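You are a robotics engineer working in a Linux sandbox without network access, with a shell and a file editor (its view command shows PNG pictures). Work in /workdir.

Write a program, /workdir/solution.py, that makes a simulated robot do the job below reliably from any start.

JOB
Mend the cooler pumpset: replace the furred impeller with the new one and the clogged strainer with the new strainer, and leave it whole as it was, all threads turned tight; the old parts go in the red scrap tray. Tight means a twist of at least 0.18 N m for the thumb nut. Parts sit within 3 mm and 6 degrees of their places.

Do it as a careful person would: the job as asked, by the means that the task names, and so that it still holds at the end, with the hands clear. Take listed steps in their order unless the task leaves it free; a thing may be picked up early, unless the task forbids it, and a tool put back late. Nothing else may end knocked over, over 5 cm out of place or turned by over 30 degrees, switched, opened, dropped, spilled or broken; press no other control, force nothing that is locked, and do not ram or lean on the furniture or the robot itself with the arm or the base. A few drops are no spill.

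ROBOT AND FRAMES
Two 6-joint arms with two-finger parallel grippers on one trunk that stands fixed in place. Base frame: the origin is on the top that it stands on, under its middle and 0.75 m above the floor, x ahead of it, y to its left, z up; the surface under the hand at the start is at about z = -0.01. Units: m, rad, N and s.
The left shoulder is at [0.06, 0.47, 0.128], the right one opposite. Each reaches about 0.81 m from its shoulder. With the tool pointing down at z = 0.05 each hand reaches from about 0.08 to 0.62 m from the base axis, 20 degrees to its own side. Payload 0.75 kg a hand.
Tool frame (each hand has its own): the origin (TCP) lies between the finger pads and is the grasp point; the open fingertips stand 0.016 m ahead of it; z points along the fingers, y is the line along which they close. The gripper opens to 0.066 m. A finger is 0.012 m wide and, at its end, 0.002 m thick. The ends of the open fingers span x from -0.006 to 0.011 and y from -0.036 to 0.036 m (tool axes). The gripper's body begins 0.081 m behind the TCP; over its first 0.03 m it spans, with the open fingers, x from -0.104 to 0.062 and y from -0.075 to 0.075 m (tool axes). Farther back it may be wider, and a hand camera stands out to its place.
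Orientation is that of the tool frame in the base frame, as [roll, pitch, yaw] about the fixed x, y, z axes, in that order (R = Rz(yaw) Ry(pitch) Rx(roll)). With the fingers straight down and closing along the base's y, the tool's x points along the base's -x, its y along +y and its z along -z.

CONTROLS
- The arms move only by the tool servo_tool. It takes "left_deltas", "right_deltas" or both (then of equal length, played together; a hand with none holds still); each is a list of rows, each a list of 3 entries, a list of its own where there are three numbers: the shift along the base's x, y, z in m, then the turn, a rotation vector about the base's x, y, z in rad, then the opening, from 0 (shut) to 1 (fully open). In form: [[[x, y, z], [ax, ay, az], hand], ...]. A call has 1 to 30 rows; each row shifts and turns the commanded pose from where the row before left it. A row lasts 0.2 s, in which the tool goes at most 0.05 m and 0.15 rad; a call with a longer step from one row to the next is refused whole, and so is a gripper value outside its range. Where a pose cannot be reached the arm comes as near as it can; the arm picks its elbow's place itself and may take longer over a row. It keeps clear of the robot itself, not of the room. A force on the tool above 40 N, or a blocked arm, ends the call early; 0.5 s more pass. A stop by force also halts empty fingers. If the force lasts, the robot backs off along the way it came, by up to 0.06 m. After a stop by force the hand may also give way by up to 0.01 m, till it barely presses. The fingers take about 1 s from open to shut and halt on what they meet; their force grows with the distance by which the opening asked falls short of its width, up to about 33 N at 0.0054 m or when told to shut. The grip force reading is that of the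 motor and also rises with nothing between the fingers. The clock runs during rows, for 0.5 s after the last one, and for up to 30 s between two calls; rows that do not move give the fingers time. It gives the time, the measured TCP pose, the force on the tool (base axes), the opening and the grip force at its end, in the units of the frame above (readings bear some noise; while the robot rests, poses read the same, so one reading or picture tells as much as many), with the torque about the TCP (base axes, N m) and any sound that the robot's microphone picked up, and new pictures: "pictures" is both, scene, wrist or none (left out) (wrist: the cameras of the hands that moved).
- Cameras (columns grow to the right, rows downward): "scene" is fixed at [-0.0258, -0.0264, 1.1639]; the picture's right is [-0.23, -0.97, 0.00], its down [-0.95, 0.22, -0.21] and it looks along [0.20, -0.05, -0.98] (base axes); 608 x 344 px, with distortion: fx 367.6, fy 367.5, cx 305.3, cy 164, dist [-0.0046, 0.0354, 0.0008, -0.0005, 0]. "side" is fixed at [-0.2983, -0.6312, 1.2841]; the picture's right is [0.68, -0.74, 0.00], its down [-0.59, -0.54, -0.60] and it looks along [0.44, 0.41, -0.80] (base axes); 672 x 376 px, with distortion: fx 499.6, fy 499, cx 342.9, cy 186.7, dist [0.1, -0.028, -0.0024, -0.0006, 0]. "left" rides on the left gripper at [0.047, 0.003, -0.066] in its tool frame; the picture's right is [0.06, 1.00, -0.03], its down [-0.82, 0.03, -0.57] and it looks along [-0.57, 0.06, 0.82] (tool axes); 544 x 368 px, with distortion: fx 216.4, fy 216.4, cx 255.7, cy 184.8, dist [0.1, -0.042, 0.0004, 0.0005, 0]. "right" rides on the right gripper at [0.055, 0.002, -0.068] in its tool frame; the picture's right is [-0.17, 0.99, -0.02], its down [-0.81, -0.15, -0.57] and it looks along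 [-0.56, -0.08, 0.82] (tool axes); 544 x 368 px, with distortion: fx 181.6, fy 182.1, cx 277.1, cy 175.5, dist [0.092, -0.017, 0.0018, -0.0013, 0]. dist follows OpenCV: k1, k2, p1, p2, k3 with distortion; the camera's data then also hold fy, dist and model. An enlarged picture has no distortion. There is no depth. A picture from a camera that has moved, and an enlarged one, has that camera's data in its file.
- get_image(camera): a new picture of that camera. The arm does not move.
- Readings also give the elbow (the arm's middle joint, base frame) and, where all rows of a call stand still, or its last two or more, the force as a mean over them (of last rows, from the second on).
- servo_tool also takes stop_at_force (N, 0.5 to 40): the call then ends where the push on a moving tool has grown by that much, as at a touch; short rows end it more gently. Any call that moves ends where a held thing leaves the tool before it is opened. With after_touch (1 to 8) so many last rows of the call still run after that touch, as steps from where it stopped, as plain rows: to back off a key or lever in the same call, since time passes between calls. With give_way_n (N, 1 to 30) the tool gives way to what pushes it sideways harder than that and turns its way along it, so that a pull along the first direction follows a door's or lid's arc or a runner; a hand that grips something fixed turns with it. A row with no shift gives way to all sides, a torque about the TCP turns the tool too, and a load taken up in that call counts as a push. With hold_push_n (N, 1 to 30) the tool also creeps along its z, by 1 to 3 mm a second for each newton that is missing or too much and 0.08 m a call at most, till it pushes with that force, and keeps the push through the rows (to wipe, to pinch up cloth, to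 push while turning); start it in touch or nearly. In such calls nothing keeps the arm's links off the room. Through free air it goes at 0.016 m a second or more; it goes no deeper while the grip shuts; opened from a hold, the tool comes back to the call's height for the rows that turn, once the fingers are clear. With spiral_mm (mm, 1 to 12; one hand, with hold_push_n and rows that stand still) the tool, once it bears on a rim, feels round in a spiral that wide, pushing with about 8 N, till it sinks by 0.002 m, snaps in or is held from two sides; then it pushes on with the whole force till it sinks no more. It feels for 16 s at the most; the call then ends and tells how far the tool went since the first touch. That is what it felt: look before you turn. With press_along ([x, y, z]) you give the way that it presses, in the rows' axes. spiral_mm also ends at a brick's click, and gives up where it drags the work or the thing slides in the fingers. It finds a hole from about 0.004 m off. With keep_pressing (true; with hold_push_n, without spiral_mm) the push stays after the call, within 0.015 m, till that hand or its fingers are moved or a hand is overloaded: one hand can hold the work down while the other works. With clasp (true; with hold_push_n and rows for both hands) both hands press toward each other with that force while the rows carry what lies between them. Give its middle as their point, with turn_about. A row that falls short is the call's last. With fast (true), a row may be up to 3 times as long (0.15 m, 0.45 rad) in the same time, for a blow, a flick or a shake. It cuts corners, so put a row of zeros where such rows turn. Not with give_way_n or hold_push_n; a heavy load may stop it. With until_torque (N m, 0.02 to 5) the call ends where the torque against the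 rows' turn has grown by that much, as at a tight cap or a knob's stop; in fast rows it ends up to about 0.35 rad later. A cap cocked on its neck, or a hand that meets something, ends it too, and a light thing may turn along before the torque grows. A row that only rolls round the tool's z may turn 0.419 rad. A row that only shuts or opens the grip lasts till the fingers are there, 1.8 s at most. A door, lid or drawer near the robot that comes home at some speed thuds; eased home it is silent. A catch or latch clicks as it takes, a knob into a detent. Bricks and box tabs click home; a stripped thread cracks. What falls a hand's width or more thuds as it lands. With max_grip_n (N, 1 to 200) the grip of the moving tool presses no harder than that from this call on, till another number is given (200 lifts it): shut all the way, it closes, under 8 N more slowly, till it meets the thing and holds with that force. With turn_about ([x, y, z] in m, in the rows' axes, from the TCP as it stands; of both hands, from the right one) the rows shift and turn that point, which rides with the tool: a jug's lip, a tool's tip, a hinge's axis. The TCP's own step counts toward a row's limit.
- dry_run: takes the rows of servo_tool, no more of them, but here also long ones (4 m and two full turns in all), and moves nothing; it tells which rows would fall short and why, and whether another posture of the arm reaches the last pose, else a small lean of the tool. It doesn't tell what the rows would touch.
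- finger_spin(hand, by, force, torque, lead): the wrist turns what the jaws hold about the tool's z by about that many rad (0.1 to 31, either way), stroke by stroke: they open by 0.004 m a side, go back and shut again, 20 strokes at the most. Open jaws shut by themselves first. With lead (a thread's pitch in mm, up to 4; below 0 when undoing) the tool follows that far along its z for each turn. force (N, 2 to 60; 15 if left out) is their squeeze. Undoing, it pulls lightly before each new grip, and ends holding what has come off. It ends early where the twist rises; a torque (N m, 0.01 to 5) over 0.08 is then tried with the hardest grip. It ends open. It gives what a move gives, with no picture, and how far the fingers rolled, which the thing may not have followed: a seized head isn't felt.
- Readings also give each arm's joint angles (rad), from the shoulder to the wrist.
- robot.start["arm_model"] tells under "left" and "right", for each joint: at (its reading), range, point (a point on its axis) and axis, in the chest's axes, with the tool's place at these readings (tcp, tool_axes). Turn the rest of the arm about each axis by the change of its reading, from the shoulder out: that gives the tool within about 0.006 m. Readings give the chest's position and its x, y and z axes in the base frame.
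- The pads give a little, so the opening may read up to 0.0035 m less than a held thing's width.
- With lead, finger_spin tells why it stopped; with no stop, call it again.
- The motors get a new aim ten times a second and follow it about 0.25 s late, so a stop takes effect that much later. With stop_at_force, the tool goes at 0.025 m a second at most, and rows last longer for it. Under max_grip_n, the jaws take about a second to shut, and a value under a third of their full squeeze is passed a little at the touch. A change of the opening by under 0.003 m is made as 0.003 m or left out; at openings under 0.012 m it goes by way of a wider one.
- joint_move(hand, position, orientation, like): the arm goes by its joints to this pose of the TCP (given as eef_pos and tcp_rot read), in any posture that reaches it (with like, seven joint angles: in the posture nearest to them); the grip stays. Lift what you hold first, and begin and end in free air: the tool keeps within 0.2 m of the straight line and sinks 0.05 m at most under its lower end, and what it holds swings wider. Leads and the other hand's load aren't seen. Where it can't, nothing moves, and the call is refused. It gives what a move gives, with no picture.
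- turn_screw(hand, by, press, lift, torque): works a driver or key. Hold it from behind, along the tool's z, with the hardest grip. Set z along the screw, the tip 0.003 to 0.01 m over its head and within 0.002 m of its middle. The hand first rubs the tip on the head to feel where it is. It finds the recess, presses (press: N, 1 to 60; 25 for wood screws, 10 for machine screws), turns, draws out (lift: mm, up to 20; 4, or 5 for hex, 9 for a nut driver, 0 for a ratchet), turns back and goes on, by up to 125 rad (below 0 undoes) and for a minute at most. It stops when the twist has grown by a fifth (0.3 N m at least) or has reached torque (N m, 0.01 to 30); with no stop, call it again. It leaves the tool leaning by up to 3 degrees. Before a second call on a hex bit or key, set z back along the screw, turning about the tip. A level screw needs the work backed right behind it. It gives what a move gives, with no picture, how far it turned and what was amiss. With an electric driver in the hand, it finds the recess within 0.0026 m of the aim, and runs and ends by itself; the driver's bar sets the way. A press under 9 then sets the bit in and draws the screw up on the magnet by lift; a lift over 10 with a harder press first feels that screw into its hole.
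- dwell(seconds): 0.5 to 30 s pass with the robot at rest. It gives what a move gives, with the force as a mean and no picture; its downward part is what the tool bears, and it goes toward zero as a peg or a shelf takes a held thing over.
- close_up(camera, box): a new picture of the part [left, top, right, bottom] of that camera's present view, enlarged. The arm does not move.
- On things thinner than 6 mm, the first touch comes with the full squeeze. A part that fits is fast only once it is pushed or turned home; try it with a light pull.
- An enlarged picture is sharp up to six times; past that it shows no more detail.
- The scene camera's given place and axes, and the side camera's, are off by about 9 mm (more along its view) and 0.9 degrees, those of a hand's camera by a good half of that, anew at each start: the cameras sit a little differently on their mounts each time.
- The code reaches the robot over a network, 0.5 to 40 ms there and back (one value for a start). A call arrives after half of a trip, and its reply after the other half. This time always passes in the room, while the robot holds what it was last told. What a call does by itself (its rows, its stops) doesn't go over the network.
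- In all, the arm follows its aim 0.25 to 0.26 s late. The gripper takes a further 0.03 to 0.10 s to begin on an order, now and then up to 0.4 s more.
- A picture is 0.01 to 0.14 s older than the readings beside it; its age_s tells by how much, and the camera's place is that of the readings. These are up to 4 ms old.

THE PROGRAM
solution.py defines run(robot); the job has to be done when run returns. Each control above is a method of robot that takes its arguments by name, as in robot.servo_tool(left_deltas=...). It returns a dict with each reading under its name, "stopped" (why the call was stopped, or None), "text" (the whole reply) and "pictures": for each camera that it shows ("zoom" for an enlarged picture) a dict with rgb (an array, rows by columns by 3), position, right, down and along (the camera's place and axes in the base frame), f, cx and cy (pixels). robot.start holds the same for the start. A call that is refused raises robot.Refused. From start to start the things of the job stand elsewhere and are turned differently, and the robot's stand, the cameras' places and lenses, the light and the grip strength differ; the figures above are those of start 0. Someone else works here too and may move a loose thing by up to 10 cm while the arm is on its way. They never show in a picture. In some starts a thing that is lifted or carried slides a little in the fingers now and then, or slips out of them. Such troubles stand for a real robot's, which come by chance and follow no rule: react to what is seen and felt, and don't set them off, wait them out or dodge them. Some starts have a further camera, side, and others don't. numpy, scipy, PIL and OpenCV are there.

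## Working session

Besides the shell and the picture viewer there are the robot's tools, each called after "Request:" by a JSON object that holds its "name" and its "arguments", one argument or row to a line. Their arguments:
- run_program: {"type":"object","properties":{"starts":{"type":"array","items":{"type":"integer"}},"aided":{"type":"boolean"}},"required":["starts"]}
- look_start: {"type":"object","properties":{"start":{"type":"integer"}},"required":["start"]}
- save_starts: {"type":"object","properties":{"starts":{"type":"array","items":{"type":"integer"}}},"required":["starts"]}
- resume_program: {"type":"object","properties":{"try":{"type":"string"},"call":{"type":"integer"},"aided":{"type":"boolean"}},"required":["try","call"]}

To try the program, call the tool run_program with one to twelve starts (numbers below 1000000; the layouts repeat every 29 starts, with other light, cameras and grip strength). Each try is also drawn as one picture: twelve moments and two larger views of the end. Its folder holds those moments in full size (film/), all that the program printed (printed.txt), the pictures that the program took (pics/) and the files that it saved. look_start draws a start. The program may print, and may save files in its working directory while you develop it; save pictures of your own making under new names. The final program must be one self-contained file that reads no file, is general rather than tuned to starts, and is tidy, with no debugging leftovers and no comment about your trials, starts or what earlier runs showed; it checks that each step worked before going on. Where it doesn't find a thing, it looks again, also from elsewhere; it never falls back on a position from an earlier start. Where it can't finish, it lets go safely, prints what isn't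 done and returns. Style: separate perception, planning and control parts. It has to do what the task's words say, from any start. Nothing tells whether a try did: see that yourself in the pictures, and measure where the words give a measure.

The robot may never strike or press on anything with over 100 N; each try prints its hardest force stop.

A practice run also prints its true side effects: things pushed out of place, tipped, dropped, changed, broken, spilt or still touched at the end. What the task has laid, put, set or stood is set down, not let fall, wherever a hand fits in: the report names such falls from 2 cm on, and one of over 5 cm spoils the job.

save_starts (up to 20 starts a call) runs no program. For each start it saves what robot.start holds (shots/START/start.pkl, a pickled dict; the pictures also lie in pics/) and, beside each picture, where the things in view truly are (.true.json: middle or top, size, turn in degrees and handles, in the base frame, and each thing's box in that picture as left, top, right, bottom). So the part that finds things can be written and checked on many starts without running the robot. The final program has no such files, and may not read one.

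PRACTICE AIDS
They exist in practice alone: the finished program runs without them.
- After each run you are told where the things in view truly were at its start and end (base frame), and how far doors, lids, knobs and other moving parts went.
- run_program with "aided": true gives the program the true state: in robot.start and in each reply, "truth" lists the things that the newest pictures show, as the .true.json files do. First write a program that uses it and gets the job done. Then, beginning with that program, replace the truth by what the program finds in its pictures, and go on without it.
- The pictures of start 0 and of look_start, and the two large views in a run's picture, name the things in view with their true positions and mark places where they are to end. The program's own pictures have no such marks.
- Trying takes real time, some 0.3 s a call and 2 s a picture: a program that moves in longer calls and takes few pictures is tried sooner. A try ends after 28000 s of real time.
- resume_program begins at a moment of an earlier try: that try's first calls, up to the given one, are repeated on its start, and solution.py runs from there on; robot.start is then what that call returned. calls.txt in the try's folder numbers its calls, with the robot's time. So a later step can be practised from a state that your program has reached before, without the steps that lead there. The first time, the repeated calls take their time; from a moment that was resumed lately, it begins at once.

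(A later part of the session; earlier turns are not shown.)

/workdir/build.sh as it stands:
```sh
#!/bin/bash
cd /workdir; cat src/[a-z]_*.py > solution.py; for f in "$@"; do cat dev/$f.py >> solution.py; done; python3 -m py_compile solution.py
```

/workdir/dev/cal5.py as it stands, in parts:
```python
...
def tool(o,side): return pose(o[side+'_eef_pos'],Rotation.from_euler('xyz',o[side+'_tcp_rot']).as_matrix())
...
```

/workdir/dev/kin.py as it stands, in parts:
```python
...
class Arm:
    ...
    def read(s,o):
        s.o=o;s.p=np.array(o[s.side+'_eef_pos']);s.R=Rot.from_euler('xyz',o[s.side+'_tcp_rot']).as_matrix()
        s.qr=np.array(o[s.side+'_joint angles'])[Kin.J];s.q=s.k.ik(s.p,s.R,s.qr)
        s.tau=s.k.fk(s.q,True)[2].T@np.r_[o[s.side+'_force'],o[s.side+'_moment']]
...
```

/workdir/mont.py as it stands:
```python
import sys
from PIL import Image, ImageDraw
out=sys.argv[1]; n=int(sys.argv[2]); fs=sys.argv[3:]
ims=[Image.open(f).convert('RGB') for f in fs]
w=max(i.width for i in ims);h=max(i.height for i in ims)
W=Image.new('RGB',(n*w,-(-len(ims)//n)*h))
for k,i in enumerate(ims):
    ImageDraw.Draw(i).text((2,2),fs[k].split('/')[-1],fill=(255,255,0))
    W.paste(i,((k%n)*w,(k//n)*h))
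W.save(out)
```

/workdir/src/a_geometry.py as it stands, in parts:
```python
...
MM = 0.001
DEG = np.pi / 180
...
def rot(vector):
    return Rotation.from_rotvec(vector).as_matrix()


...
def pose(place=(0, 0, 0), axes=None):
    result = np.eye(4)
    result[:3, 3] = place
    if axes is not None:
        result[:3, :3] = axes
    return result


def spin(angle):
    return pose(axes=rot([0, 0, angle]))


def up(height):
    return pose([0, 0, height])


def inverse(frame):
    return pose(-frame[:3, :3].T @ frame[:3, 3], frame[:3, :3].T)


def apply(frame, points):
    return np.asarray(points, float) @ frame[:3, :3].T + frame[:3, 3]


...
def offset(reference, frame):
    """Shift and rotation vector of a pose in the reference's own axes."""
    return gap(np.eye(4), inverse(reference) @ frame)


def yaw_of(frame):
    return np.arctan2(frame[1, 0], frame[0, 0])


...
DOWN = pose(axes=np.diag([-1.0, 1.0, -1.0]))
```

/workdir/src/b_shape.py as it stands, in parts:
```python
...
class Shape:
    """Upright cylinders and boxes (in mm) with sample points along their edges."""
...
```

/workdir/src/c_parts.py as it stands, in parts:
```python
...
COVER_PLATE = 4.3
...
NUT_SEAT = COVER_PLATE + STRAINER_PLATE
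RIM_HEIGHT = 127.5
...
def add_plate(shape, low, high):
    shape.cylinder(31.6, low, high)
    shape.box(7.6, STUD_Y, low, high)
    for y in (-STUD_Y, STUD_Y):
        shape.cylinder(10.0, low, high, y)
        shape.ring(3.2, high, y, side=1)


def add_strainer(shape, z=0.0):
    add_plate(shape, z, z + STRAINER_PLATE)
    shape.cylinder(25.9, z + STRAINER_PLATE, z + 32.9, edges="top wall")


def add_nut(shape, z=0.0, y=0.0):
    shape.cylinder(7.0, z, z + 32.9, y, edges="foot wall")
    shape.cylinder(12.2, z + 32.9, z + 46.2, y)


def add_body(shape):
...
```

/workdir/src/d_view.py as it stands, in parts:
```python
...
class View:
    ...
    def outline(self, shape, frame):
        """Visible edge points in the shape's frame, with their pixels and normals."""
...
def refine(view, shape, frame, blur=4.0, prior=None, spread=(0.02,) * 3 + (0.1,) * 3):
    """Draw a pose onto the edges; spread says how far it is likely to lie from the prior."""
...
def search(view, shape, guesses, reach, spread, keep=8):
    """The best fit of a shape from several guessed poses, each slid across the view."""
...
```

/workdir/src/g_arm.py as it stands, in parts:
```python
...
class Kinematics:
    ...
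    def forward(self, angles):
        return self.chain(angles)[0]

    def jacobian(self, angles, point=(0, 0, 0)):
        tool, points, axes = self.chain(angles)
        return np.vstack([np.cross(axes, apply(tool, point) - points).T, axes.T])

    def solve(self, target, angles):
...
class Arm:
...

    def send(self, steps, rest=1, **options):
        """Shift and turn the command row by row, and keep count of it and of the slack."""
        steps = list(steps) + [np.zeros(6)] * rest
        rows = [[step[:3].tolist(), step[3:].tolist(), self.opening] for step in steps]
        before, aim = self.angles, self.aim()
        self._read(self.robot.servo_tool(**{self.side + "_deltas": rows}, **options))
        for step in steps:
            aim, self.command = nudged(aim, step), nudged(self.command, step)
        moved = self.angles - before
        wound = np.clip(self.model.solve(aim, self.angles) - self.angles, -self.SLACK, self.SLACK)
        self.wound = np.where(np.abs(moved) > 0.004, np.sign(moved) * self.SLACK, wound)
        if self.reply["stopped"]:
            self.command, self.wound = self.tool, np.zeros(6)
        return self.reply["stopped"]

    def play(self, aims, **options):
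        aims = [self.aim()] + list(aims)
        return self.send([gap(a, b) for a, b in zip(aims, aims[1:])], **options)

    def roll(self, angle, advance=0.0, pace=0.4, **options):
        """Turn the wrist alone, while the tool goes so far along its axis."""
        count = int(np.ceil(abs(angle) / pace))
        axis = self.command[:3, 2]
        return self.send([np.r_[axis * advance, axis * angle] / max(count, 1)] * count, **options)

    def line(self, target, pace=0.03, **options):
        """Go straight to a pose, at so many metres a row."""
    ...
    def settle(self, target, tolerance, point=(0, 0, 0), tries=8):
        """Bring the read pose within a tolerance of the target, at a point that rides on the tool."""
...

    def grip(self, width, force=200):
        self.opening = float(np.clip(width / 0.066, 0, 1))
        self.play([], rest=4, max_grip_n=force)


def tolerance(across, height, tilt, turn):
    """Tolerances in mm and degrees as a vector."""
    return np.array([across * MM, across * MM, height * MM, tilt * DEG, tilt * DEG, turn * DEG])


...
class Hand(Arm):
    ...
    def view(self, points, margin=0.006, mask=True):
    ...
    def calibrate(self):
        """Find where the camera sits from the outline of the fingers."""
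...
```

View /workdir/start0/pics/000_scene.png

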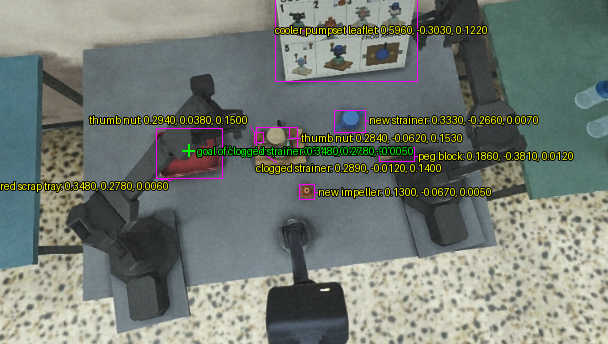

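```bash
cd /workdir && rm dev/cal*.pkl; ls runs/009_start4 | head -80; cat runs/009_start4/printed.txt | cut -c1-220 | head -80; python3 mont.py /tmp/m.png 3 runs/009_start4/v001.png runs/009_start4/v005.png runs/009_start4/v013.png runs/009_start4/v024.png runs/009_start4/v026.png runs/009_start4/v027.png; cat shots/4/*scene*.true.json 2>/dev/null | head -c 3000; ls shots/4 shots/4/pics
```

```text
calls.txt
film
film.png
log.pkl
pics
printed.txt
solution.py
v001.png
v002.png
v003.png
v004.png
v005.png
v006.png
v007.png
v008.png
v009.png
v010.png
v011.png
v012.png
v013.png
v014.png
v015.png
v016.png
v017.png
v018.png
v019.png
v020.png
v021.png
v022.png
v023.png
v024.png
v025.png
v026.png
v027.png
v028.png
v029.png
v030.png
v031.png
v032.png
v033.png
v034.png
v035.png
v036.png
v037.png
v038.png
v039.png
v040.png
v041.png
v042.png
v043.png
v044.png
v045.png
v046.png
v047.png
v048.png
v049.png
v050.png
v051.png
v052.png
v053.png
v054.png
v055.png
cal 0.8980762209245484
first 0.68 nut 0.62 z -0.52 [-0.05  0.66  0.59  0.51] tool [ 0.9   0.05 96.29] [-0.54 -0.34] 0.036
hover 0.67 nut 0.81 z -0.01 [ 0.32 -0.4  -0.31 -0.29] tool [-0.46 -0.92 74.28] [ 0.28 -0.01] 0.036
stroke0 0.58 nut 0.72 z 1.39 [ 0.52  0.29  0.32 -0.21] tool [ 0.35  0.03 39.98] [-0.92  0.75] 0.0244
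stroke1 0.62 nut 0.75 z 2.58 [-0.41 -0.05  0.31 -0.65] tool [-1.11 -0.58 44.97] [1.12 0.16] 0.026
stroke2 0.53 nut 0.74 z 3.03 [-0.42 -0.17  0.56 -0.43] tool [ 0.22  0.13 43.36] [-1.12 -1.2 ] 0.026
stroke3 0.57 nut 0.71 z 3.75 [-0.44 -0.19  0.53 -0.52] tool [-0.46 -0.21 44.68] [ 0.25 -1.04] 0.026
stroke4 0.55 nut 0.73 z 4.68 [-0.28 -0.29  0.57 -0.51] tool [ 0.01 -0.48 43.03] [-0.61 -0.13] 0.026
stroke5 0.55 nut 0.74 z 5.07 [-0.57 -0.33  0.44 -0.73] tool [ 0.58  0.16 44.08] [ 0.3 -0.2] 0.026
stroke6 0.56 nut 0.69 z 5.91 [-0.63 -0.29  0.46 -0.75] tool [-0.17 -0.19 43.24] [-0.08 -0.41] 0.0261
stroke7 0.56 nut 0.67 z 9.00 [0.14 0.28 3.25 0.62] tool [ 2.86 -0.87 45.8 ] [0.68 0.56] 0.026
stroke8 0.58 nut 0.65 z 10.25 [-1.19 -1.88 -0.03  1.84] tool [-0.88 -2.39 48.41] [-0.17 -0.04] 0.0263
["right joints allow a turn about the tool's z of: [2.793, -3.142]", 'stops so far: 3, the hardest at 61 N', 'stopped in row 9 (right hand): the force on the tool passed its limit at 61 N (the readings are from after the
stroke9 0.64 nut 0.63 z 5.27 [ 0.04  0.55 -0.37  0.28] tool [-19.39  -9.14  49.77] [-4.91 -2.11] 0.0049
None
lift 0.62 nut 0.00 z 23.65 [0. 0. 0. 0.] tool [-21.55  -7.14  48.28] [-4.9 -1.8] 0.0
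down 0.03815472113673023
   [8.05 1.8  2.3  1.   6.2 ] None
   [ 5.85 -0.8   3.    0.4   5.7 ] None
   [ 3.45 -3.4   2.5   0.3   4.8 ] None
   [ 0.25 -6.    2.5  -0.3   5.  ] None
   [-1.95 -8.6   2.8   0.4   5.4 ] None
   [ -4.75 -11.2    1.9    0.4    5.9 ] None
   [ -7.15 -13.8    1.     0.     6.  ] None
   [ -9.45 -16.4    0.4    0.9    5.  ] None
   [-12.35 -19.     2.     1.4    5.9 ] None
   [-14.95 -21.6    1.6    0.9    4.6 ] None
first 0.51 nut 0.58 z 1.34 [-1.06 -0.85  0.24 -0.14] tool [-3.01  0.5  94.54] [-0.47 -0.26] 0.036
hover 0.63 nut 0.59 z 2.10 [-0.67 -0.11  0.31 -0.57] tool [-1.05  0.15 70.93] [ 0.05 -0.05] 0.036
stroke0 0.43 nut 0.67 z 2.36 [-0.86 -0.88  0.08 -0.85] tool [-0.94 -0.89 45.44] [-1.2   1.03] 0.0257
stroke1 0.46 nut 0.66 z 3.41 [-0.85 -0.77  0.18 -0.76] tool [-0.55 -0.52 44.39] [-1.16  0.39] 0.026
stroke2 0.44 nut 0.66 z 4.15 [-0.88 -0.81  0.17 -0.71] tool [-0.97 -0.93 44.84] [-1.47  0.43] 0.0261
stroke3 0.46 nut 0.72 z 5.01 [-0.78 -0.71  0.2  -0.72] tool [-0.64 -0.66 48.96] [-1.16  0.6 ] 0.0263
stroke4 0.44 nut 0.68 z 5.57 [-0.93 -0.67  0.25 -0.7 ] tool [-1.05 -0.85 45.16] [-1.3   0.53] 0.026
stroke5 0.44 nut 0.13 z 0.78 [ 0.11  2.66 -2.25  0.07] tool [-0.56 -2.84 64.06] [-0.11  2.22] 0.026
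None
lift 0.45 nut 0.24 z 20.36 [-1.14  0.61  0.88 -2.2 ] tool [ 2.2   2.62 47.73] [-1.03  0.7 ] 0.026
down 0.03914603750397479
   [17.45 12.03  2.9   0.9   5.  ] None
   [15.45  9.43  2.    2.7   4.9 ] None
   [12.25  6.83  0.4   1.6   3.6 ] None
   [9.95 4.23 0.1  1.1  3.9 ] None
   [7.55 1.63 2.2  2.   4.3 ] None
   [ 4.75 -0.97  2.3   2.    5.  ] None
   [ 2.05 -3.57  2.7   1.2   4.7 ] None
   [ 2.25 -6.17  2.6   1.4   8.8 ] None
   [ 1.65 -8.77  7.8   5.1  14.1 ] None
   [  1.45 -11.37   7.9    5.1   15.9 ] None
strainer 0.51 [-0.9  -0.77 -0.66 -0.37 -0.08  0.21] 0.038
strainer 0.64 [-0.49  0.54  0.15  0.28  0.42  0.08] 0.038
strainer 0.47 [-1.08 -1.84  0.1  -0.44 -1.12 -0.45] 0.038
strainer 0.53 [0.94 1.81 0.19 0.17 1.01 0.37] 0.038
strainer_hover 0.52 [ 0.5  -0.52 -0.59  0.07 -0.02  0.1 ] 0.0651
strainer_at 0.56 [-1.17  0.83  0.6  -0.3  -0.53  0.17] 0.0645
strainer_held 0.56 [ 0.26  0.16  0.02 -0.11  0.17  0.01] 0.0556
   [ 49.21  52.01  -6.6  -12.6   -8.3 ] None
   [ 52.41  56.01 -11.2  -20.5  -13.1 ] None
   [ 52.51  60.01  -9.7  -22.   -17.9 ] None
   [ 54.11  64.01 -10.5  -21.8  -19.2 ] None
   [ 56.71  68.01 -12.8  -25.1  -22.6 ] None
   [ 59.51  72.01 -13.2  -26.9  -23.3 ] None
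   [60.41 60.41 -2.   -4.2  -5.9 ] stopped in row 3 (right hand): the force on the tool passed its limit at 40 N (the readings are from after the stop); the commanded pose is now the measured one
   [ 60.41  64.41  -9.9  -14.8  -17.8 ] None
strainer_up 0.48 [-0.75 -1.04  0.27  0.52 -0.31  0.32] 0.0556
down 0.025893294333356732
   [16.71  5.94  1.    0.4   5.  ] None
   [13.31  3.34  0.7   0.5   5.4 ] None
   [10.51  0.74  1.7   1.6   6.2 ] None
   [ 7.71 -1.86  0.2   1.1   7.  ] None
   [ 5.51 -4.46  0.5   1.8   6.  ] None
   [ 4.01 -7.06  1.1   1.3   5.6 ] None
   [ 0.61 -9.66  0.5   1.    6.3 ] None
   [ -2.69 -12.26   0.7    2.1    5.  ] None
   [ -5.19 -14.86   0.4    1.4    5.5 ] None
   [ -7.89 -17.46   1.2    2.1    5.6 ] None
cover 0.45 [ 0.58 -0.73  0.37  0.2  -0.38 -0.62] 0.012
cover 0.58 [-0.73  1.72 -0.4  -0.28  0.48  0.24] 0.012
cover 0.41 [ 0.18 -2.18 -0.21 -0.12 -0.64 -0.03] 0.012
cover 0.49 [-0.25  1.18  3.9  -0.02  0.29 -0.23] 0.012
cover_hover 0.46 [-0.55 -0.86 -0.48  0.84 -0.18  0.18] 0.0498
shots/4:
pics
start.pkl

shots/4/pics:
000_left.json
000_left.png
000_left.true.json
000_right.json
000_right.png
000_right.true.json
000_scene.json
000_scene.png
000_scene.true.json
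000_side.json
000_side.png
000_side.true.json
```

View /tmp/m.png

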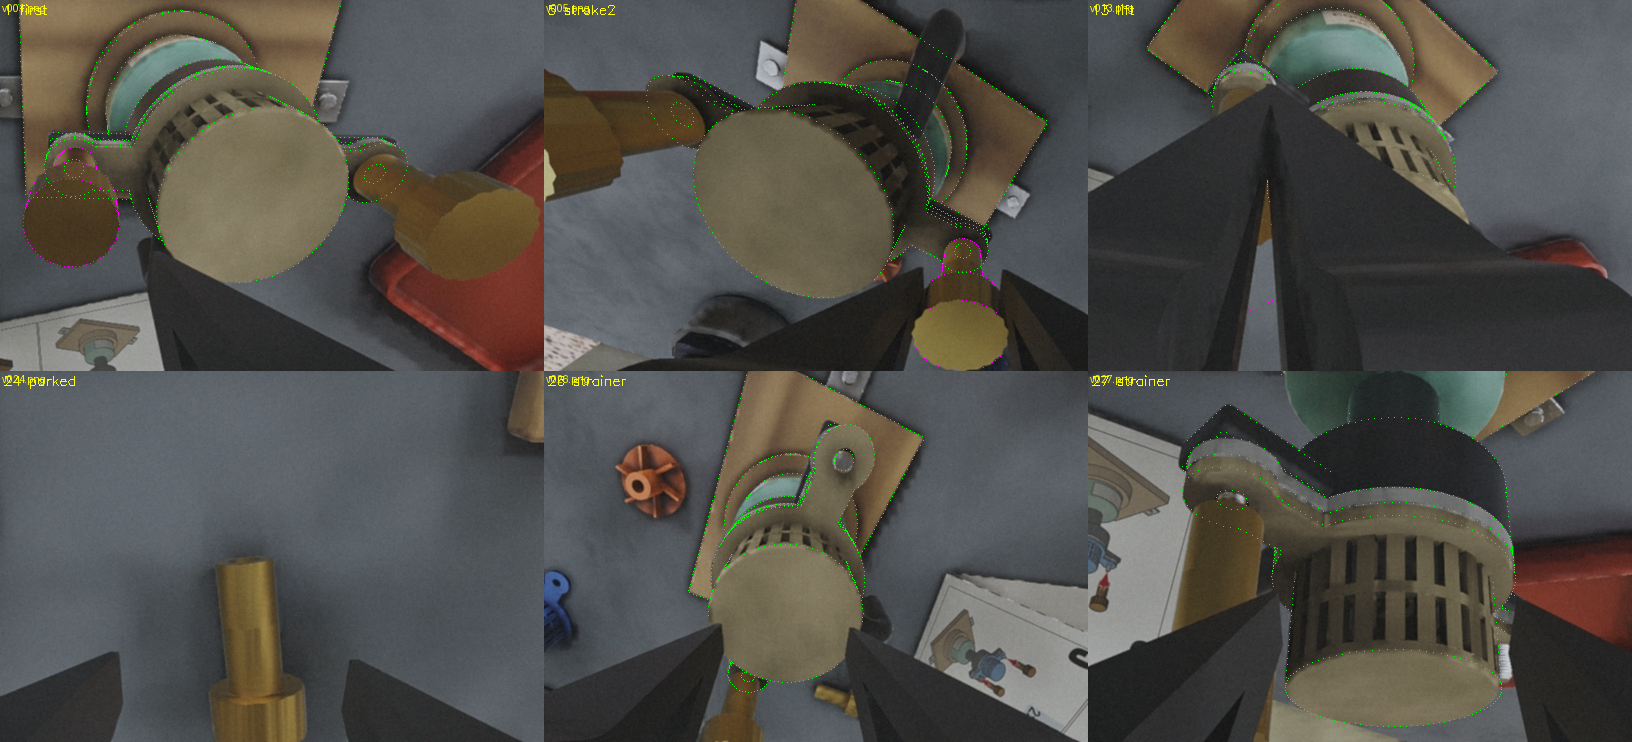

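```bash
cd /workdir && cat summ.py; python3 - <<'E'
import json,glob,numpy as np,pickle
np.set_printoptions(precision=3,suppress=True,linewidth=220)
L=np.array([.06,.47]);R=np.array([.06,-.47])
s=pickle.load(open('shots/4/start.pkl','rb'));print(s.keys());print(s['arm_model']['right'])
for k in range(15):
    T={}
    for f in glob.glob(f'shots/{k}/pics/*.true.json'):
        d=json.load(open(f))
        for t in (d if isinstance(d,list) else d.get('things',[])):
            if 'centre' in t:T[t['name']]=t
    out=f'{k:2d} '
    for n in('pump cover','red scrap tray','new impeller','new strainer','peg block'):
        if n in T:
            c=np.array(T[n]['centre'][:2]);out+=f"{n.split()[-1][:4]} {c} L{np.linalg.norm(c-L):.2f} R{np.linalg.norm(c-R):.2f} | "
    print(out)
for t in T.values():print(t)
E
```

```text
import json,sys,glob,pickle
for s in sorted(map(int,[p.split('/')[1] for p in glob.glob('shots/*')])):
    seen={}
    for f in glob.glob(f'shots/{s}/pics/*.true.json'):
        for t in json.load(open(f))['things']:
            if 'centre' in t: seen[(t['name'],tuple(t['centre']))]=t
    st=pickle.load(open(f'shots/{s}/start.pkl','rb'))
    print('==',s,list(st['pictures']),st['left_eef_pos'],st['right_eef_pos'], st['pictures']['scene']['position'],{k:(v['rgb'].shape[:2],v['f']) for k,v in st['pictures'].items()})
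    for k in sorted(seen):
        t=seen[k];print('   ',t['name'].ljust(24),t['centre'],t['size'],t['yaw'],t['tilt'],t['foot_top_z'])
dict_keys(['stopped', 'text', 't', 'left_eef_pos', 'left_tcp_rot', 'left_force', 'left_moment', 'left_gripper_width', 'left_grasp_force', 'left_joint angles', 'left_elbow', 'right_eef_pos', 'right_tcp_rot', 'right_force', 'right_moment', 'right_gripper_width', 'right_grasp_force', 'right_joint angles', 'right_elbow', 'chest position', 'chest axes', 'pictures', 'arm_model'])
{'at': [0.64944, -0.07208, 0.0, 1.32052, -0.00105, 1.90468, 0.65014], 'range': [[-3.05433, 3.05433], [-1.81514, 1.22173], [0.0, 0.0], [0.03491, 3.10669], [-3.05433, 3.05433], [-1.8326, 2.19911], [-3.05433, 3.05433]], 'point': [[0.06, -0.47, -0.048], [0.06, -0.47, 0.0], [0.06, -0.47, 0.0], [0.0901, -0.4472, 0.3035], [0.2412, -0.3325, 0.3669], [0.3167, -0.2751, 0.3986], [0.3158, -0.2759, 0.2939]], 'axis': [[0.0, 0.0, 1.0], [-0.6047, 0.7965, 0.0], [0.0, 0.0, 0.0], [-0.6047, 0.7965, 0.0], [0.7554, 0.5735, 0.3168], [-0.6044, 0.7967, -0.001], [-0.0086, -0.0077, -0.9999]], 'slides': [False, False, False, False, False, False, False], 'tcp': [0.3151, -0.2766, 0.1989], 'tool_axes': [[-1.0, 0.0019, 0.0077], [0.0019, 1.0, -0.0077], [-0.0078, -0.0077, -0.9999]]}
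 0 cove [ 0.289 -0.012] L0.53 R0.51 | tray [0.348 0.278] L0.35 R0.80 | impe [ 0.13  -0.067] L0.54 R0.41 | stra [ 0.333 -0.266] L0.79 R0.34 | bloc [ 0.186 -0.381] L0.86 R0.15 | 
 1 cove [ 0.338 -0.091] L0.63 R0.47 | impe [ 0.251 -0.337] L0.83 R0.23 | stra [ 0.457 -0.371] L0.93 R0.41 | bloc [ 0.303 -0.511] L1.01 R0.25 | 
 2 cove [0.326 0.003] L0.54 R0.54 | tray [0.333 0.223] L0.37 R0.74 | impe [ 0.197 -0.135] L0.62 R0.36 | stra [ 0.324 -0.233] L0.75 R0.35 | bloc [ 0.24  -0.383] L0.87 R0.20 | 
 3 cove [ 0.227 -0.025] L0.52 R0.48 | tray [0.268 0.305] L0.27 R0.80 | impe [ 0.085 -0.213] L0.68 R0.26 | stra [ 0.287 -0.231] L0.74 R0.33 | bloc [ 0.269 -0.414] L0.91 R0.22 | 
 4 cove [ 0.289 -0.069] L0.59 R0.46 | tray [0.37  0.226] L0.39 R0.76 | impe [ 0.177 -0.091] L0.57 R0.40 | stra [ 0.1   -0.269] L0.74 R0.20 | bloc [ 0.324 -0.446] L0.95 R0.27 | 
 5 cove [0.333 0.021] L0.53 R0.56 | tray [0.467 0.234] L0.47 R0.81 | impe [ 0.132 -0.076] L0.55 R0.40 | stra [ 0.34  -0.209] L0.73 R0.38 | bloc [ 0.222 -0.35 ] L0.84 R0.20 | 
 6 cove [ 0.275 -0.035] L0.55 R0.49 | tray [0.406 0.256] L0.41 R0.80 | impe [ 0.236 -0.241] L0.73 R0.29 | stra [ 0.352 -0.273] L0.80 R0.35 | bloc [ 0.254 -0.371] L0.86 R0.22 | 
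 7 cove [ 0.329 -0.028] L0.57 R0.52 | tray [0.202 0.235] L0.27 R0.72 | impe [ 0.337 -0.232] L0.75 R0.37 | stra [ 0.214 -0.142] L0.63 R0.36 | bloc [ 0.228 -0.449] L0.93 R0.17 | 
 8 cove [0.311 0.053] L0.49 R0.58 | tray [0.246 0.404] L0.20 R0.89 | impe [ 0.428 -0.045] L0.63 R0.56 | stra [ 0.395 -0.255] L0.80 R0.40 | bloc [ 0.258 -0.34 ] L0.83 R0.24 | 
 9 cove [ 0.349 -0.064] L0.61 R0.50 | tray [0.34  0.244] L0.36 R0.77 | impe [ 0.291 -0.25 ] L0.76 R0.32 | stra [ 0.38  -0.305] L0.84 R0.36 | bloc [ 0.379 -0.473] L1.00 R0.32 | 
10 cove [ 0.305 -0.113] L0.63 R0.43 | tray [0.376 0.182] L0.43 R0.72 | impe [ 0.178 -0.09 ] L0.57 R0.40 | stra [ 0.345 -0.352] L0.87 R0.31 | bloc [ 0.25  -0.449] L0.94 R0.19 | 
11 cove [ 0.207 -0.033] L0.52 R0.46 | tray [0.22 0.21] L0.31 R0.70 | impe [ 0.109 -0.086] L0.56 R0.39 | stra [ 0.274 -0.177] L0.68 R0.36 | bloc [ 0.249 -0.371] L0.86 R0.21 | 
12 cove [ 0.306 -0.098] L0.62 R0.45 | tray [0.161 0.242] L0.25 R0.72 | impe [ 0.205 -0.264] L0.75 R0.25 | stra [ 0.44  -0.041] L0.64 R0.57 | bloc [ 0.268 -0.501] L0.99 R0.21 | 
13 cove [0.178 0.066] L0.42 R0.55 | tray [0.325 0.27 ] L0.33 R0.79 | impe [0.272 0.009] L0.51 R0.52 | stra [ 0.267 -0.2  ] L0.70 R0.34 | bloc [ 0.058 -0.316] L0.79 R0.15 | 
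14 cove [ 0.329 -0.075] L0.61 R0.48 | tray [0.196 0.243] L0.26 R0.73 | impe [ 0.243 -0.177] L0.67 R0.35 | stra [ 0.383 -0.244] L0.78 R0.39 | bloc [ 0.285 -0.493] L0.99 R0.23 | 
{'name': 'new impeller', 'centre': [0.243, -0.177, 0.013], 'size': [0.047, 0.044, 0.031], 'yaw': 111.0, 'tilt': 0, 'foot_top_z': [-0.003, 0.028]}
{'name': 'pump cover', 'centre': [0.329, -0.075, 0.137], 'size': [0.123, 0.062, 0.018], 'yaw': -90.0, 'tilt': 0, 'foot_top_z': [0.129, 0.146]}
{'name': 'new strainer', 'centre': [0.383, -0.244, 0.015], 'size': [0.123, 0.062, 0.035], 'yaw': 79.0, 'tilt': 0, 'foot_top_z': [-0.003, 0.032]}
{'name': 'thumb nut', 'centre': [0.33, -0.126, 0.162], 'size': [0.026, 0.026, 0.047], 'yaw': 145.0, 'tilt': 0, 'foot_top_z': [0.138, 0.185]}
{'name': 'clogged strainer', 'centre': [0.329, -0.075, 0.15], 'size': [0.123, 0.062, 0.035], 'yaw': -90.0, 'tilt': 0, 'foot_top_z': [0.133, 0.167]}
{'name': 'red scrap tray', 'centre': [0.196, 0.243, 0.012], 'size': [0.178, 0.169, 0.03], 'yaw': -116.0, 'tilt': 0, 'foot_top_z': [-0.003, 0.027], 'box': [-7, -24, 172, 62]}
{'name': 'peg block', 'centre': [0.285, -0.493, 0.019], 'size': [0.109, 0.043, 0.026], 'yaw': -84.0, 'tilt': 90, 'foot_top_z': [-0.003, 0.041]}
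{'name': 'cooler pumpset leaflet', 'centre': [0.661, -0.284, 0.13], 'size': [0.419, 0.192, 0.265], 'yaw': -89.0, 'tilt': 0, 'foot_top_z': [-0.003, 0.262], 'box': [-19, 177, 106, 329]}
```

```bash
cd /workdir && head -12 runs/009_start4/calls.txt | cut -c1-200; tail -3 runs/009_start4/calls.txt | cut -c1-200; python3 - <<'E'
import pickle
s=pickle.load(open('shots/4/start.pkl','rb'));print(s['text'])
E
ls runs/003_start4/pics runs/002_start14/pics
```

```text
1 1.1 s servo_tool
2 2.7 s servo_tool
3 4.4 s servo_tool
4 4.4 s close_up
5 6.2 s servo_tool
6 9.5 s servo_tool
7 10.4 s servo_tool
8 10.4 s close_up
9 12.9 s servo_tool
10 14.0 s servo_tool
11 15.0 s servo_tool
12 15.0 s close_up
367 533.9 s close_up
368 537.3 s servo_tool
369 537.3 s close_up
t: 0.0
left_eef_pos: [0.3003, 0.4703, 0.3253]
left_tcp_rot: [-3.14, -0.009, 3.142]
left_force: [0.8, 0.1, -0.4]
left_moment: [0.0, -0.02, -0.01]
left_gripper_width: 0.066
left_grasp_force: 0.1
left_joint angles: [-0.003, -0.335, 0.0, 1.588, 0.002, 1.899, -0.003]
left_elbow: [0.017, 0.47, 0.431]
right_eef_pos: [0.3151, -0.2767, 0.327]
right_tcp_rot: [-3.134, -0.007, 3.14]
right_force: [-0.1, -0.2, -0.5]
right_moment: [0.04, 0.0, 0.0]
right_gripper_width: 0.066
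right_grasp_force: 0.0
right_joint angles: [0.649, -0.072, 0.0, 1.321, -0.002, 1.904, 0.651]
right_elbow: [0.09, -0.4469, 0.432]
chest position: [-0.0001, -0.0001, 0.1282]
chest axes: [[1.0, -0.0001, 0.0], [0.0001, 1.0, 0.0], [0.0, 0.0, 1.0]]
runs/002_start14/pics:
000_left.json
000_left.png
000_right.json
000_right.png
000_scene.json
000_scene.png
000_side.json
000_side.png
001_zoom.json
001_zoom.png
002_zoom.json
002_zoom.png
003_zoom.json
003_zoom.png
004_zoom.json
004_zoom.png
005_zoom.json
005_zoom.png
006_zoom.json
006_zoom.png
007_zoom.json
007_zoom.png
008_zoom.json
008_zoom.png
009_zoom.json
009_zoom.png

runs/003_start4/pics:
000_left.json
000_left.png
000_right.json
000_right.png
000_scene.json
000_scene.png
000_side.json
000_side.png
001_zoom.json
001_zoom.png
002_zoom.json
002_zoom.png
003_zoom.json
003_zoom.png
004_zoom.json
004_zoom.png
005_zoom.json
005_zoom.png
006_zoom.json
006_zoom.png
```

```bash
cd /workdir && python3 - <<'E'
import re
p='src/g_arm.py';s=open(p).read()
s=s.replace('''    def send(self, steps, rest=1, **options):''','''    def send(self, steps, rest=1, free=True, **options):''')
s=s.replace('''        wound = np.clip(self.model.solve(aim, self.angles) - self.angles, -self.SLACK, self.SLACK)
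        self.wound = np.where(np.abs(moved) > 0.004, np.sign(moved) * self.SLACK, wound)
''','''        self.wound = self.model.solve(aim, self.angles) - self.angles
        if free:
            self.wound = np.clip(self.wound + np.where(np.abs(moved) > 0.004, np.sign(moved), 0),
                                 -self.SLACK, self.SLACK)
''')
s=s.replace('''    def grip(self, width, force=200):
        self.opening = float(np.clip(width / 0.066, 0, 1))
        self.play([], rest=4, max_grip_n=force)
''','''    def taut(self, target, direction):
        """The aim for a pose with the slack taken up for a move in that direction."""
        angles = self.model.solve(target, self.angles)
        rates = np.linalg.lstsq(self.model.jacobian(angles), np.r_[direction, 0, 0, 0], rcond=1e-3)[0]
        return self.model.forward(angles + np.clip(0.02 * rates, -self.SLACK, self.SLACK))

    def relax(self, **options):
        return self.play([self.model.forward(self.angles)], free=False, **options)

    def grip(self, width, force=200):
        self.opening = float(np.clip(width / 0.066, 0, 1))
        self.play([], rest=4, max_grip_n=force)
''')
open(p,'w').write(s)
E
cat > dev/debug.py <<'E'
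import pickle, time, zlib
np.set_printoptions(precision=2,suppress=True,linewidth=200)
def fmt(g): return np.r_[g[:3]*1e3,g[3:]/DEG]
NPIC=[0]
def dump(view,items,text):
    im=view.rgb.copy()
    for k,(sh,T) in enumerate(items):
        for p in view.outline(sh,T)[1]:
            x,y=np.round(p).astype(int);im[y,x]=[(0,255,0),(255,0,255),(0,255,255)][k%3]
    NPIC[0]+=1;cv2.putText(im,f'{NPIC[0]} {text}',(3,14),0,.45,(255,255,0));cv2.imwrite(f'v{NPIC[0]:03d}.png',im[...,::-1])
def extra(o): return [l for l in o['text'].split('\n') if not l.startswith(('left_','right_','chest','t:','right joints allow','left joints allow'))]
class Recorder:
    def __init__(s,robot,calls=0): s.robot=robot;s.start=robot.start;s.Refused=robot.Refused;s.calls=calls;s.truth=robot.start.get('truth',[]);s.trace=[];s.t=0
    def __getattr__(s,name):
        f=getattr(s.robot,name)
        def call(**k):
            r=f(**k);s.calls+=1;s.t=r.get('t',s.t)
            if r.get('pictures'): s.pic=list(r['pictures'].values())[0];s.truth=r.get('truth',[])
            s.trace.append((s.calls,name,k,{a:b for a,b in r.items() if a not in('pictures','truth')}))
            if name!='close_up':
                e=[l for l in extra(r) if l and not l.startswith('stops so far')]
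                if e: print('   !!',s.calls,name,[l[:230] for l in e])
            return r
        return call
E
cat > dev/lab.py <<'E'
class Lab:
    def __init__(s,robot):
        s.robot=robot=Recorder(robot);s.log=[]
        s.T=T={t['name']:t for t in robot.start['truth'] if 'centre' in t};t=T['pump cover'];s.sc=sc=t['size'][0]/.1204;s.u=sc*MM
        s.P=pose([*t['centre'][:2],t['foot_top_z'][0]])@spin((t['yaw']+90)*DEG)
        s.h=h=Hand(robot,'right');o=Hand(robot,'left');o.line(pose([.3,.47,.27])@DOWN)
        h.line(pose([.25,-.3,.25])@DOWN);h.grip(.04);f=h.calibrate();print('cal',f.support)
        s.stack(2);s.nut=Shape(sc);s.nut.step=1;add_nut(s.nut);s.Z={-1:0,1:0};s.parked={}
    def stack(s,n):
        s.sh=sh=Shape(s.sc);add_body(sh)
        if n>0:add_plate(sh,0,COVER_PLATE)
        if n>1:add_strainer(sh,COVER_PLATE)
    def save(s,name):
        h=s.h;print('CHECKPOINT',name,s.robot.calls)
        pickle.dump(dict(lab={k:getattr(s,k) for k in('T','sc','u','P','Z','parked')},hand={k:v for k,v in vars(h).items() if k not in('robot','model','reply')},model=vars(h.model),calls=s.robot.calls),open(f'ck_{name}.pkl','wb'))
    @classmethod
    def load(c,robot,path):
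        d=pickle.load(open(path,'rb'));s=c.__new__(c);vars(s).update(d['lab']);s.robot=Recorder(robot,d['calls']);s.log=[]
        s.h=h=Hand.__new__(Hand);vars(h).update(d['hand']);h.robot=s.robot;h.model=Kinematics.__new__(Kinematics);vars(h.model).update(d['model']);h.reply=robot.start
        s.nut=Shape(s.sc);s.nut.step=1;add_nut(s.nut);return s
    def N(s,k): return s.P@pose([0,k*50*s.u,NUT_SEAT*s.u+s.Z[k]])
    def keep(s,tag,v,**k): s.log.append(dict(dict(tag=tag,pic=s.robot.pic,cam=v.camera,free=v.free,P=s.P,tool=s.h.tool,width=s.h.width,sc=s.sc,Z=dict(s.Z),truth=s.robot.truth),**k))
    def look(s,tag,k=None,first=False,extra=()):
        h,u,sc,sh,nut,Z,N=s.h,s.u,s.sc,s.sh,s.nut,s.Z,s.N
        v=h.view(apply(s.P,np.array([[x,y,z] for x in(-30,30) for y in(-60,60) for z in(0,30)])*u),.01 if first else 0)
        if first:
            s2=Shape(sc);add_body(s2);add_strainer(s2,COVER_PLATE);add_nut(s2,NUT_SEAT,50);add_nut(s2,NUT_SEAT,-50)
            s.P=search(v,s2,[up(d)@s.P@spin(a) for d in np.arange(-.015,.016,.005) for a in(-.05,0,.05)],.03,[.02]*3+[.06]*3).frame
        v.obstacles=[(nut,N(j)) for j in Z]
        f=refine(v,sh,s.P,5,spread=[.005]*3+[.02]*3);d=fmt(offset(s.P,f.frame));s.P=P=f.frame;it=[(sh,P)]
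        if k:
            v.obstacles=[(sh,P)];g=max((refine(v,nut,N(k)@up(dz),6,spread=[.001,.001,.005,.03,.03,.001]) for dz in(0,.002,*extra)),key=lambda f:f.support);Z[k]+=offset(N(k),g.frame)[2];it.append((nut,g.frame))
            print(tag,'%.2f'%f.support,'nut %.2f z %.2f'%(g.support,Z[k]/u),fmt(offset(N(k),g.frame))[[0,1,3,4]],'tool',apply(inverse(N(k)),h.tool[:3,3])*1e3,(P[:3,:3].T@h.tool[:3,2])[:2]/DEG,h.width)
        v.obstacles=[];dump(v,it,tag);s.keep(tag,v,k=k);return v
    def at(s,x,y,z,keep=False):
        G=s.P@pose(np.array([x,y,z])*s.u)@DOWN
        return G@spin(yaw_of(inverse(G)@s.h.tool)) if keep else G
    def touch(s,travel,lag=.003,step=.0015,show=False):
        h=s.h;start=h.model.forward(h.angles)
        for d in np.arange(step,travel,step):
            h.play([h.taut(up(-d)@start,[0,0,-1])],free=False);behind=d-(start[2,3]-h.tool[2,3])
            if show:print('  ',np.r_[d*1e3,behind*1e3,h.force])
            if behind>lag:return True
    def down(s,name,x,y,below):
        h,P,u=s.h,s.P,s.u
        h.line(pose([*h.tool[:2,3],.26],h.tool[:3,:3]));R0=(P@DOWN)[:3,:3];h.line(pose([x,y,.26],R0));z=P[2,3]-RIM_HEIGHT*u+below
        h.line(pose([x,y,z+.012],R0));ok=s.touch(.03);print('down',name,ok,(h.tool[2,3]-z)*1e3,h.force)
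        h.relax();print(' relaxed',(h.tool[2,3]-z)*1e3,h.force);s.parked[name]=h.tool
        h.grip(h.width+.012);h.line(up(.05)@h.tool,.01)
        for a in(0,1.2):
            h.roll(a)
            v=h.view([[x+a,y+b,z-below+c] for a in(-.03,.03) for b in(-.06,.06) for c in(0,.04)]);dump(v,[],'parked');s.keep('parked_'+name,v,P=pose([x,y,z-below],P[:3,:3]))
        h.line(pose([x,y,.26],R0))
    def tour(s,tag):
        h=s.h
        for yaw in(-1.2,1.2):h.line(s.at(0,0,75)@spin(yaw));s.look(tag)
        h.line(s.P@spin(.8)@pose([-.07,0,.06],rot([0,-.6,0]))@DOWN);s.look(tag);h.line(s.at(0,0,70));s.look(tag)
    def unscrew(s,k):
        h,u,Z=s.h,s.u,s.Z
        h.grip(24.4*u+.009)
        h.settle(s.at(0,k*50,95),tolerance(3,3,2,2));s.look('first',k,k==-1)
        h.roll(2.7-h.angles[5]);h.settle(s.at(0,k*50,75,1),tolerance(1,2,.7,9));s.look('hover',k)
        for i in range(16):
            h.settle(s.at(0,k*50,43+Z[k]/u,1),tolerance(.7,2,.8,9),tries=4);h.relax()
            h.grip(0,200 if i==0 else 15);z0=h.tool[2,3];h.roll(-5.4,-.0008,free=False)
            if Z[k]/u>3.5:
                z1=h.tool[2,3];h.play([h.taut(up(d)@h.tool,[0,0,1]) for d in(0,.003,.006,.009)],free=False);print('  pull',(z1-z0)*1e3,(h.tool[2,3]-z1)*1e3,h.force);h.relax()
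            s.look(f'stroke{i}',k,extra=[h.tool[2,3]-z0])
            if Z[k]/u>8:break
            h.grip(24.4*u+.009);h.roll(2.7-h.angles[5])
        Z[k]+=.01;h.line(up(.01)@h.tool,.004);s.look('lift',k);below=h.tool[2,3]-s.N(k)[2,3];h.line(up(.015)@h.tool);del Z[k];h.roll(1-h.angles[5])
        s.down(f'nut{k}',.42,-.25+k*.04,below)
    def lift(s,tag,z,w,x,y,below):
        h,at,look=s.h,s.at,s.look
        h.grip(w);h.settle(at(3,0,z+25),tolerance(1,2,.7,1));look(tag+'_hover');h.settle(at(3,0,z),tolerance(.7,1,.7,1));look(tag+'_at');h.grip(0,200);look(tag+'_held');print(tag,h.width)
        st=h.tool
        for d in np.arange(.004,.03,.004):
            h.play([h.taut(up(d)@st,[0,0,1])],free=False);print('  ',np.r_[d*1e3,(h.tool[2,3]-st[2,3])*1e3,h.force],h.width)
        look(tag+'_up');s.down(tag,x,y,below*s.u)
E
cat > dev/exp3.py <<'E'
def run(robot):
    s=Lab(robot);sc=s.sc
    try:
        s.unscrew(-1);s.save('nut1');s.unscrew(1);s.save('nuts')
        s.tour('strainer');s.lift('strainer',32,.066,.22,-.23,27.7);s.save('strainer');s.stack(1)
        s.tour('cover');s.lift('cover',COVER_PLATE+18.5/sc,.05,.32,-.28,COVER_PLATE+18.5/sc);s.save('cover');s.stack(0)
        s.tour('impeller');print([t for t in s.robot.truth if 'imp' in t['name']]);s.lift('impeller',-2+16/sc,.028,.14,.0,16+16/sc)
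        s.tour('empty');s.save('empty')
    finally: pickle.dump((s.log,s.robot.trace),open('log.pkl','wb'))
E
./build.sh debug lab exp3
```

```text
(no output)
```

Request:
{"name": "run_program", "arguments": {
  "starts": [4,33],
  "aided": true
}}

```text
start 4: the program crashed; ended at 89 s after 58 calls; force stops 4, the hardest at 44 N; side effects: wp nut1 is still touched; picture: runs/010_start4/film.png
truly, at the start (base frame, m): new impeller middle [0.177, -0.091, 0.012], turned -132.0 degrees; pump cover middle [0.289, -0.069, 0.144], turned -86.0 degrees; new strainer middle [0.1, -0.269, 0.014], turned -107.0 degrees; thumb nut middle [0.285, -0.015, 0.17], turned 90.0 degrees; thumb nut middle [0.293, -0.123, 0.168], turned -86.0 degrees; clogged strainer middle [0.289, -0.069, 0.157], turned -86.0 degrees; red scrap tray top [0.37, 0.226, 0.0], turned -118.0 degrees; peg block middle [0.324, -0.446, 0.019], turned -117.0 degrees; cooler pumpset leaflet middle [0.583, -0.198, 0.119], turned -70.0 degrees; red scrap tray middle [0.37, 0.226, 0.011], turned -118.0 degrees
truly, at the end (base frame, m): new impeller middle [0.177, -0.091, 0.012], turned -132.0 degrees; pump cover middle [0.288, -0.069, 0.144], turned -86.0 degrees; new strainer middle [0.1, -0.269, 0.014], turned -107.0 degrees; thumb nut middle [0.285, -0.015, 0.17], turned 90.0 degrees; thumb nut middle [0.293, -0.123, 0.171], turned -111.0 degrees; clogged strainer middle [0.289, -0.068, 0.157], turned -86.0 degrees; red scrap tray top [0.37, 0.226, 0.0], turned -118.0 degrees; cooler pumpset leaflet middle [0.583, -0.198, 0.119], turned -70.0 degrees; red scrap tray middle [0.37, 0.226, 0.011], turned -118.0 degrees; peg block middle [0.324, -0.446, 0.019], turned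 -117.0 degrees
e is now the measured one']
   !! 39 servo_tool ['right hand out of reach, approached as far as the arm can: row 13 (row 13: joint 6 at its end (1 is at the shoulder); short by 0.001 m and 0.349 rad)']
stroke2 0.61 nut 0.77 z 3.19 [-0.44  0.06  0.4  -0.19] tool [ 0.26  0.68 35.67] [-0.14 -3.23] 0.0233
stroke3 0.52 nut 0.74 z 3.60 [-0.31 -0.06  0.4  -0.41] tool [ 0.31 -0.   33.98] [-1.88 -2.99] 0.0227
   !! 49 servo_tool ['stopped in row 15 (right hand): the arm was blocked (hand on something outside); the commanded pose is now the measured one']
   !! 52 servo_tool ['stopped in row 2 (right hand): the force on the tool passed its limit at 44 N (the readings are from after the stop); the commanded pose is now the measured one']
   !! 54 servo_tool ['stopped in row 2 (right hand): the force on the tool passed its limit at 40 N (the readings are from after the stop); the commanded pose is now the measured one']
   !! 57 servo_tool ['right hand out of reach, approached as far as the arm can: row 13 (row 13: joint 6 at its end (1 is at the shoulder); short by 0.003 m and 0.209 rad)']
Traceback (most recent call last):
  File "solution.py", line 700, in run
    s.unscrew(-1);s.save('nut1');s.unscrew(1);s.save('nuts')
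    ~~~~~~~~~^^^^
  File "solution.py", line 684, in unscrew
    z1=h.tool[2,3];h.play([h.taut(up(d)@h.tool,[0,0,1]) for d in(0,.003,.006,.009)],free=False);print('  pull',(z1-z0)*1e3,(h.tool[2,3]-z1)*1e3,h.force);h.relax()
                   ~~~~~~^^^^^^^^^^^^^^^^^^^^^^^^^^^^^^^^^^^^^^^^^^^^^^^^^^^^^^^^^^^^^^^^^^^^^^
  File "solution.py", line 481, in play
    return self.send([gap(a, b) for a, b in zip(aims, aims[1:])], **options)
           ~~~~~~~~~^^^^^^^^^^^^^^^^^^^^^^^^^^^^^^^^^^^^^^^^^^^^^^^^^^^^^^^^
  File "solution.py", line 467, in send
    self._read(self.robot.servo_tool(**{self.side + "_deltas": rows}, **options))
               ~~~~~~~~~~~~~~~~~~~~~^^^^^^^^^^^^^^^^^^^^^^^^^^^^^^^^^^^^^^^^^^^^
  File "solution.py", line 610, in call
    r=f(**k);s.calls+=1;s.t=r.get('t',s.t)
Refused: row 1 steps farther than a row can; nothing moved

start 33: the program ran to its end; ended at 539 s after 380 calls; force stops 5, the hardest at 44 N; side effects: none; picture: runs/010_start33/film.png
truly, at the start (base frame, m): new impeller middle [0.177, -0.091, 0.012], turned -132.0 degrees; pump cover middle [0.289, -0.069, 0.144], turned -86.0 degrees; new strainer middle [0.1, -0.269, 0.014], turned -107.0 degrees; thumb nut middle [0.285, -0.015, 0.17], turned 90.0 degrees; thumb nut middle [0.293, -0.123, 0.168], turned -86.0 degrees; clogged strainer middle [0.289, -0.069, 0.157], turned -86.0 degrees; red scrap tray top [0.37, 0.226, 0.0], turned -118.0 degrees; cooler pumpset leaflet middle [0.583, -0.198, 0.119], turned -70.0 degrees; peg block middle [0.324, -0.446, 0.019], turned -117.0 degrees; red scrap tray middle [0.37, 0.226, 0.011], turned -118.0 degrees
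truly, at the end (base frame, m): new impeller middle [0.177, -0.091, 0.012], turned -132.0 degrees; pump cover middle [0.314, -0.282, 0.005], turned -87.0 degrees; new strainer middle [0.1, -0.269, 0.014], turned -107.0 degrees; thumb nut middle [0.419, -0.217, 0.021], turned -119.0 degrees; thumb nut middle [0.423, -0.293, 0.021], turned 139.0 degrees; furred impeller middle [0.136, -0.003, 0.012], turned -86.0 degrees; clogged strainer middle [0.214, -0.231, 0.014], turned -86.0 degrees; red scrap tray top [0.37, 0.226, 0.0], turned -118.0 degrees; cooler pumpset leaflet middle [0.583, -0.198, 0.119], turned -70.0 degrees; red scrap tray middle [0.37, 0.226, 0.011], turned -118.0 degrees; peg block middle [0.324, -0.446, 0.019], turned -117.0 degrees
0238
stroke2 0.44 nut 0.61 z 3.61 [-0.9  -0.61  0.04 -0.78] tool [-1.81 -0.91 35.41] [ 0.42 -2.16] 0.0231
  pull 0.6000000000000172 -0.20000000000000573 [-13.2 -28.6 -13.7]
stroke3 0.47 nut 0.63 z 4.90 [-0.84 -0.82 -0.11 -0.93] tool [-0.39  0.13 38.54] [ 0.82 -5.21] 0.0241
  pull -0.40000000000001146 -0.09999999999998899 [-11.3 -25.3 -10.4]
stroke4 0.47 nut 0.61 z 5.57 [-0.86 -0.9  -0.16 -0.84] tool [-1.4  -0.88 36.36] [ 0.71 -4.94] 0.0231
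  pull -4.400000000000015 9.300000000000002 [ -8.9 -21.3  -8.5]
stroke5 0.44 nut 0.61 z 19.72 [-0.06 -0.13 -0.21 -1.9 ] tool [ 1.28  1.14 33.95] [ 2.11 -4.04] 0.0227
lift 0.47 nut 0.58 z 28.81 [ 2.18 -0.21 -1.57 -2.8 ] tool [ 3.    1.96 33.98] [ 3.   -5.45] 0.0227
   !! 204 servo_tool ['right hand out of reach, approached as far as the arm can: row 3 (row 3: joint 5 at its end (1 is at the shoulder); short by 0.002 m and 0.244 rad)']
down nut1 True -1.0100631582239532 [ 5.2  2.8 11.6]
 relaxed -1.0100631582239532 [-1.9 -1.5  0.2]
CHECKPOINT nuts 227
strainer 0.0553
   [ 4.   2.7 -2.3 -5.8 -7.7] 0.0553
   [ 8.   5.6 -3.1 -4.8 -7.5] 0.0553
   [12.   8.2 -3.4 -5.2 -6.3] 0.0553
   [16.  14.  -3.9 -7.6 -7. ] 0.0553
   [20.  18.2 -3.7 -7.3 -6.3] 0.0553
   [24.  22.9 -5.4 -7.7 -8. ] 0.0553
   [28.  27.3 -5.2 -9.  -7.6] 0.0553
down strainer True 3.862944845955573 [-3.7 -0.4 18.1]
 relaxed 3.862944845955573 [1.  1.4 3.1]
CHECKPOINT strainer 272
cover 0.0347
   [ 4.   4.  -4.1 -7.2 -6. ] 0.0347
   [ 8.   6.6 -1.5 -5.5 -7.8] 0.0347
   [12.   8.9 -1.1 -4.9 -7.3] 0.0347
   [16.  14.3 -2.8 -5.1 -7. ] 0.0347
   [20.  16.9 -2.5 -5.8 -6.6] 0.0347
   [24.  20.3 -2.8 -4.7 -7.6] 0.0347
   [28.  23.4 -2.5 -4.6 -7. ] 0.0347
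down cover True 1.4257173256652238 [ 1.7  2.2 14.3]
 relaxed 1.5257173256652232 [5.  2.3 1.3]
CHECKPOINT cover 320
[{'name': 'new impeller', 'centre': [0.177, -0.091, 0.012], 'size': [0.05, 0.047, 0.032], 'yaw': -132.0, 'tilt': 0, 'foot_top_z': [-0.004, 0.028]}, {'name': 'furred impeller', 'centre': [0.289, -0.069, 0.132], 'size': [0.05, 0.047, 0.032], 'yaw': -86.0, 'tilt': 0, 'foot_top_z': [0.116, 0.148]}]
impeller 0.0168
   [  4.    0.5  -5.1  -9.5 -18.6] 0.0168
   [  8.    0.6  -7.7 -11.4 -23.6] 0.0168
   [ 12.    3.7  -8.5 -13.  -24.4] 0.0168
   [ 16.    6.9  -8.5 -13.6 -23.7] 0.0168
   [ 20.   10.   -6.6 -12.6 -21.6] 0.0168
   [ 24.   16.3  -3.9  -6.1 -11.4] 0.0168
   [28.  20.9 -2.6 -2.5 -8. ] 0.0168
down impeller True -2.592215945564861 [ 0.4  6.9 14.2]
 relaxed -2.592215945564861 [0.5 0.3 0.3]
CHECKPOINT empty 380
```

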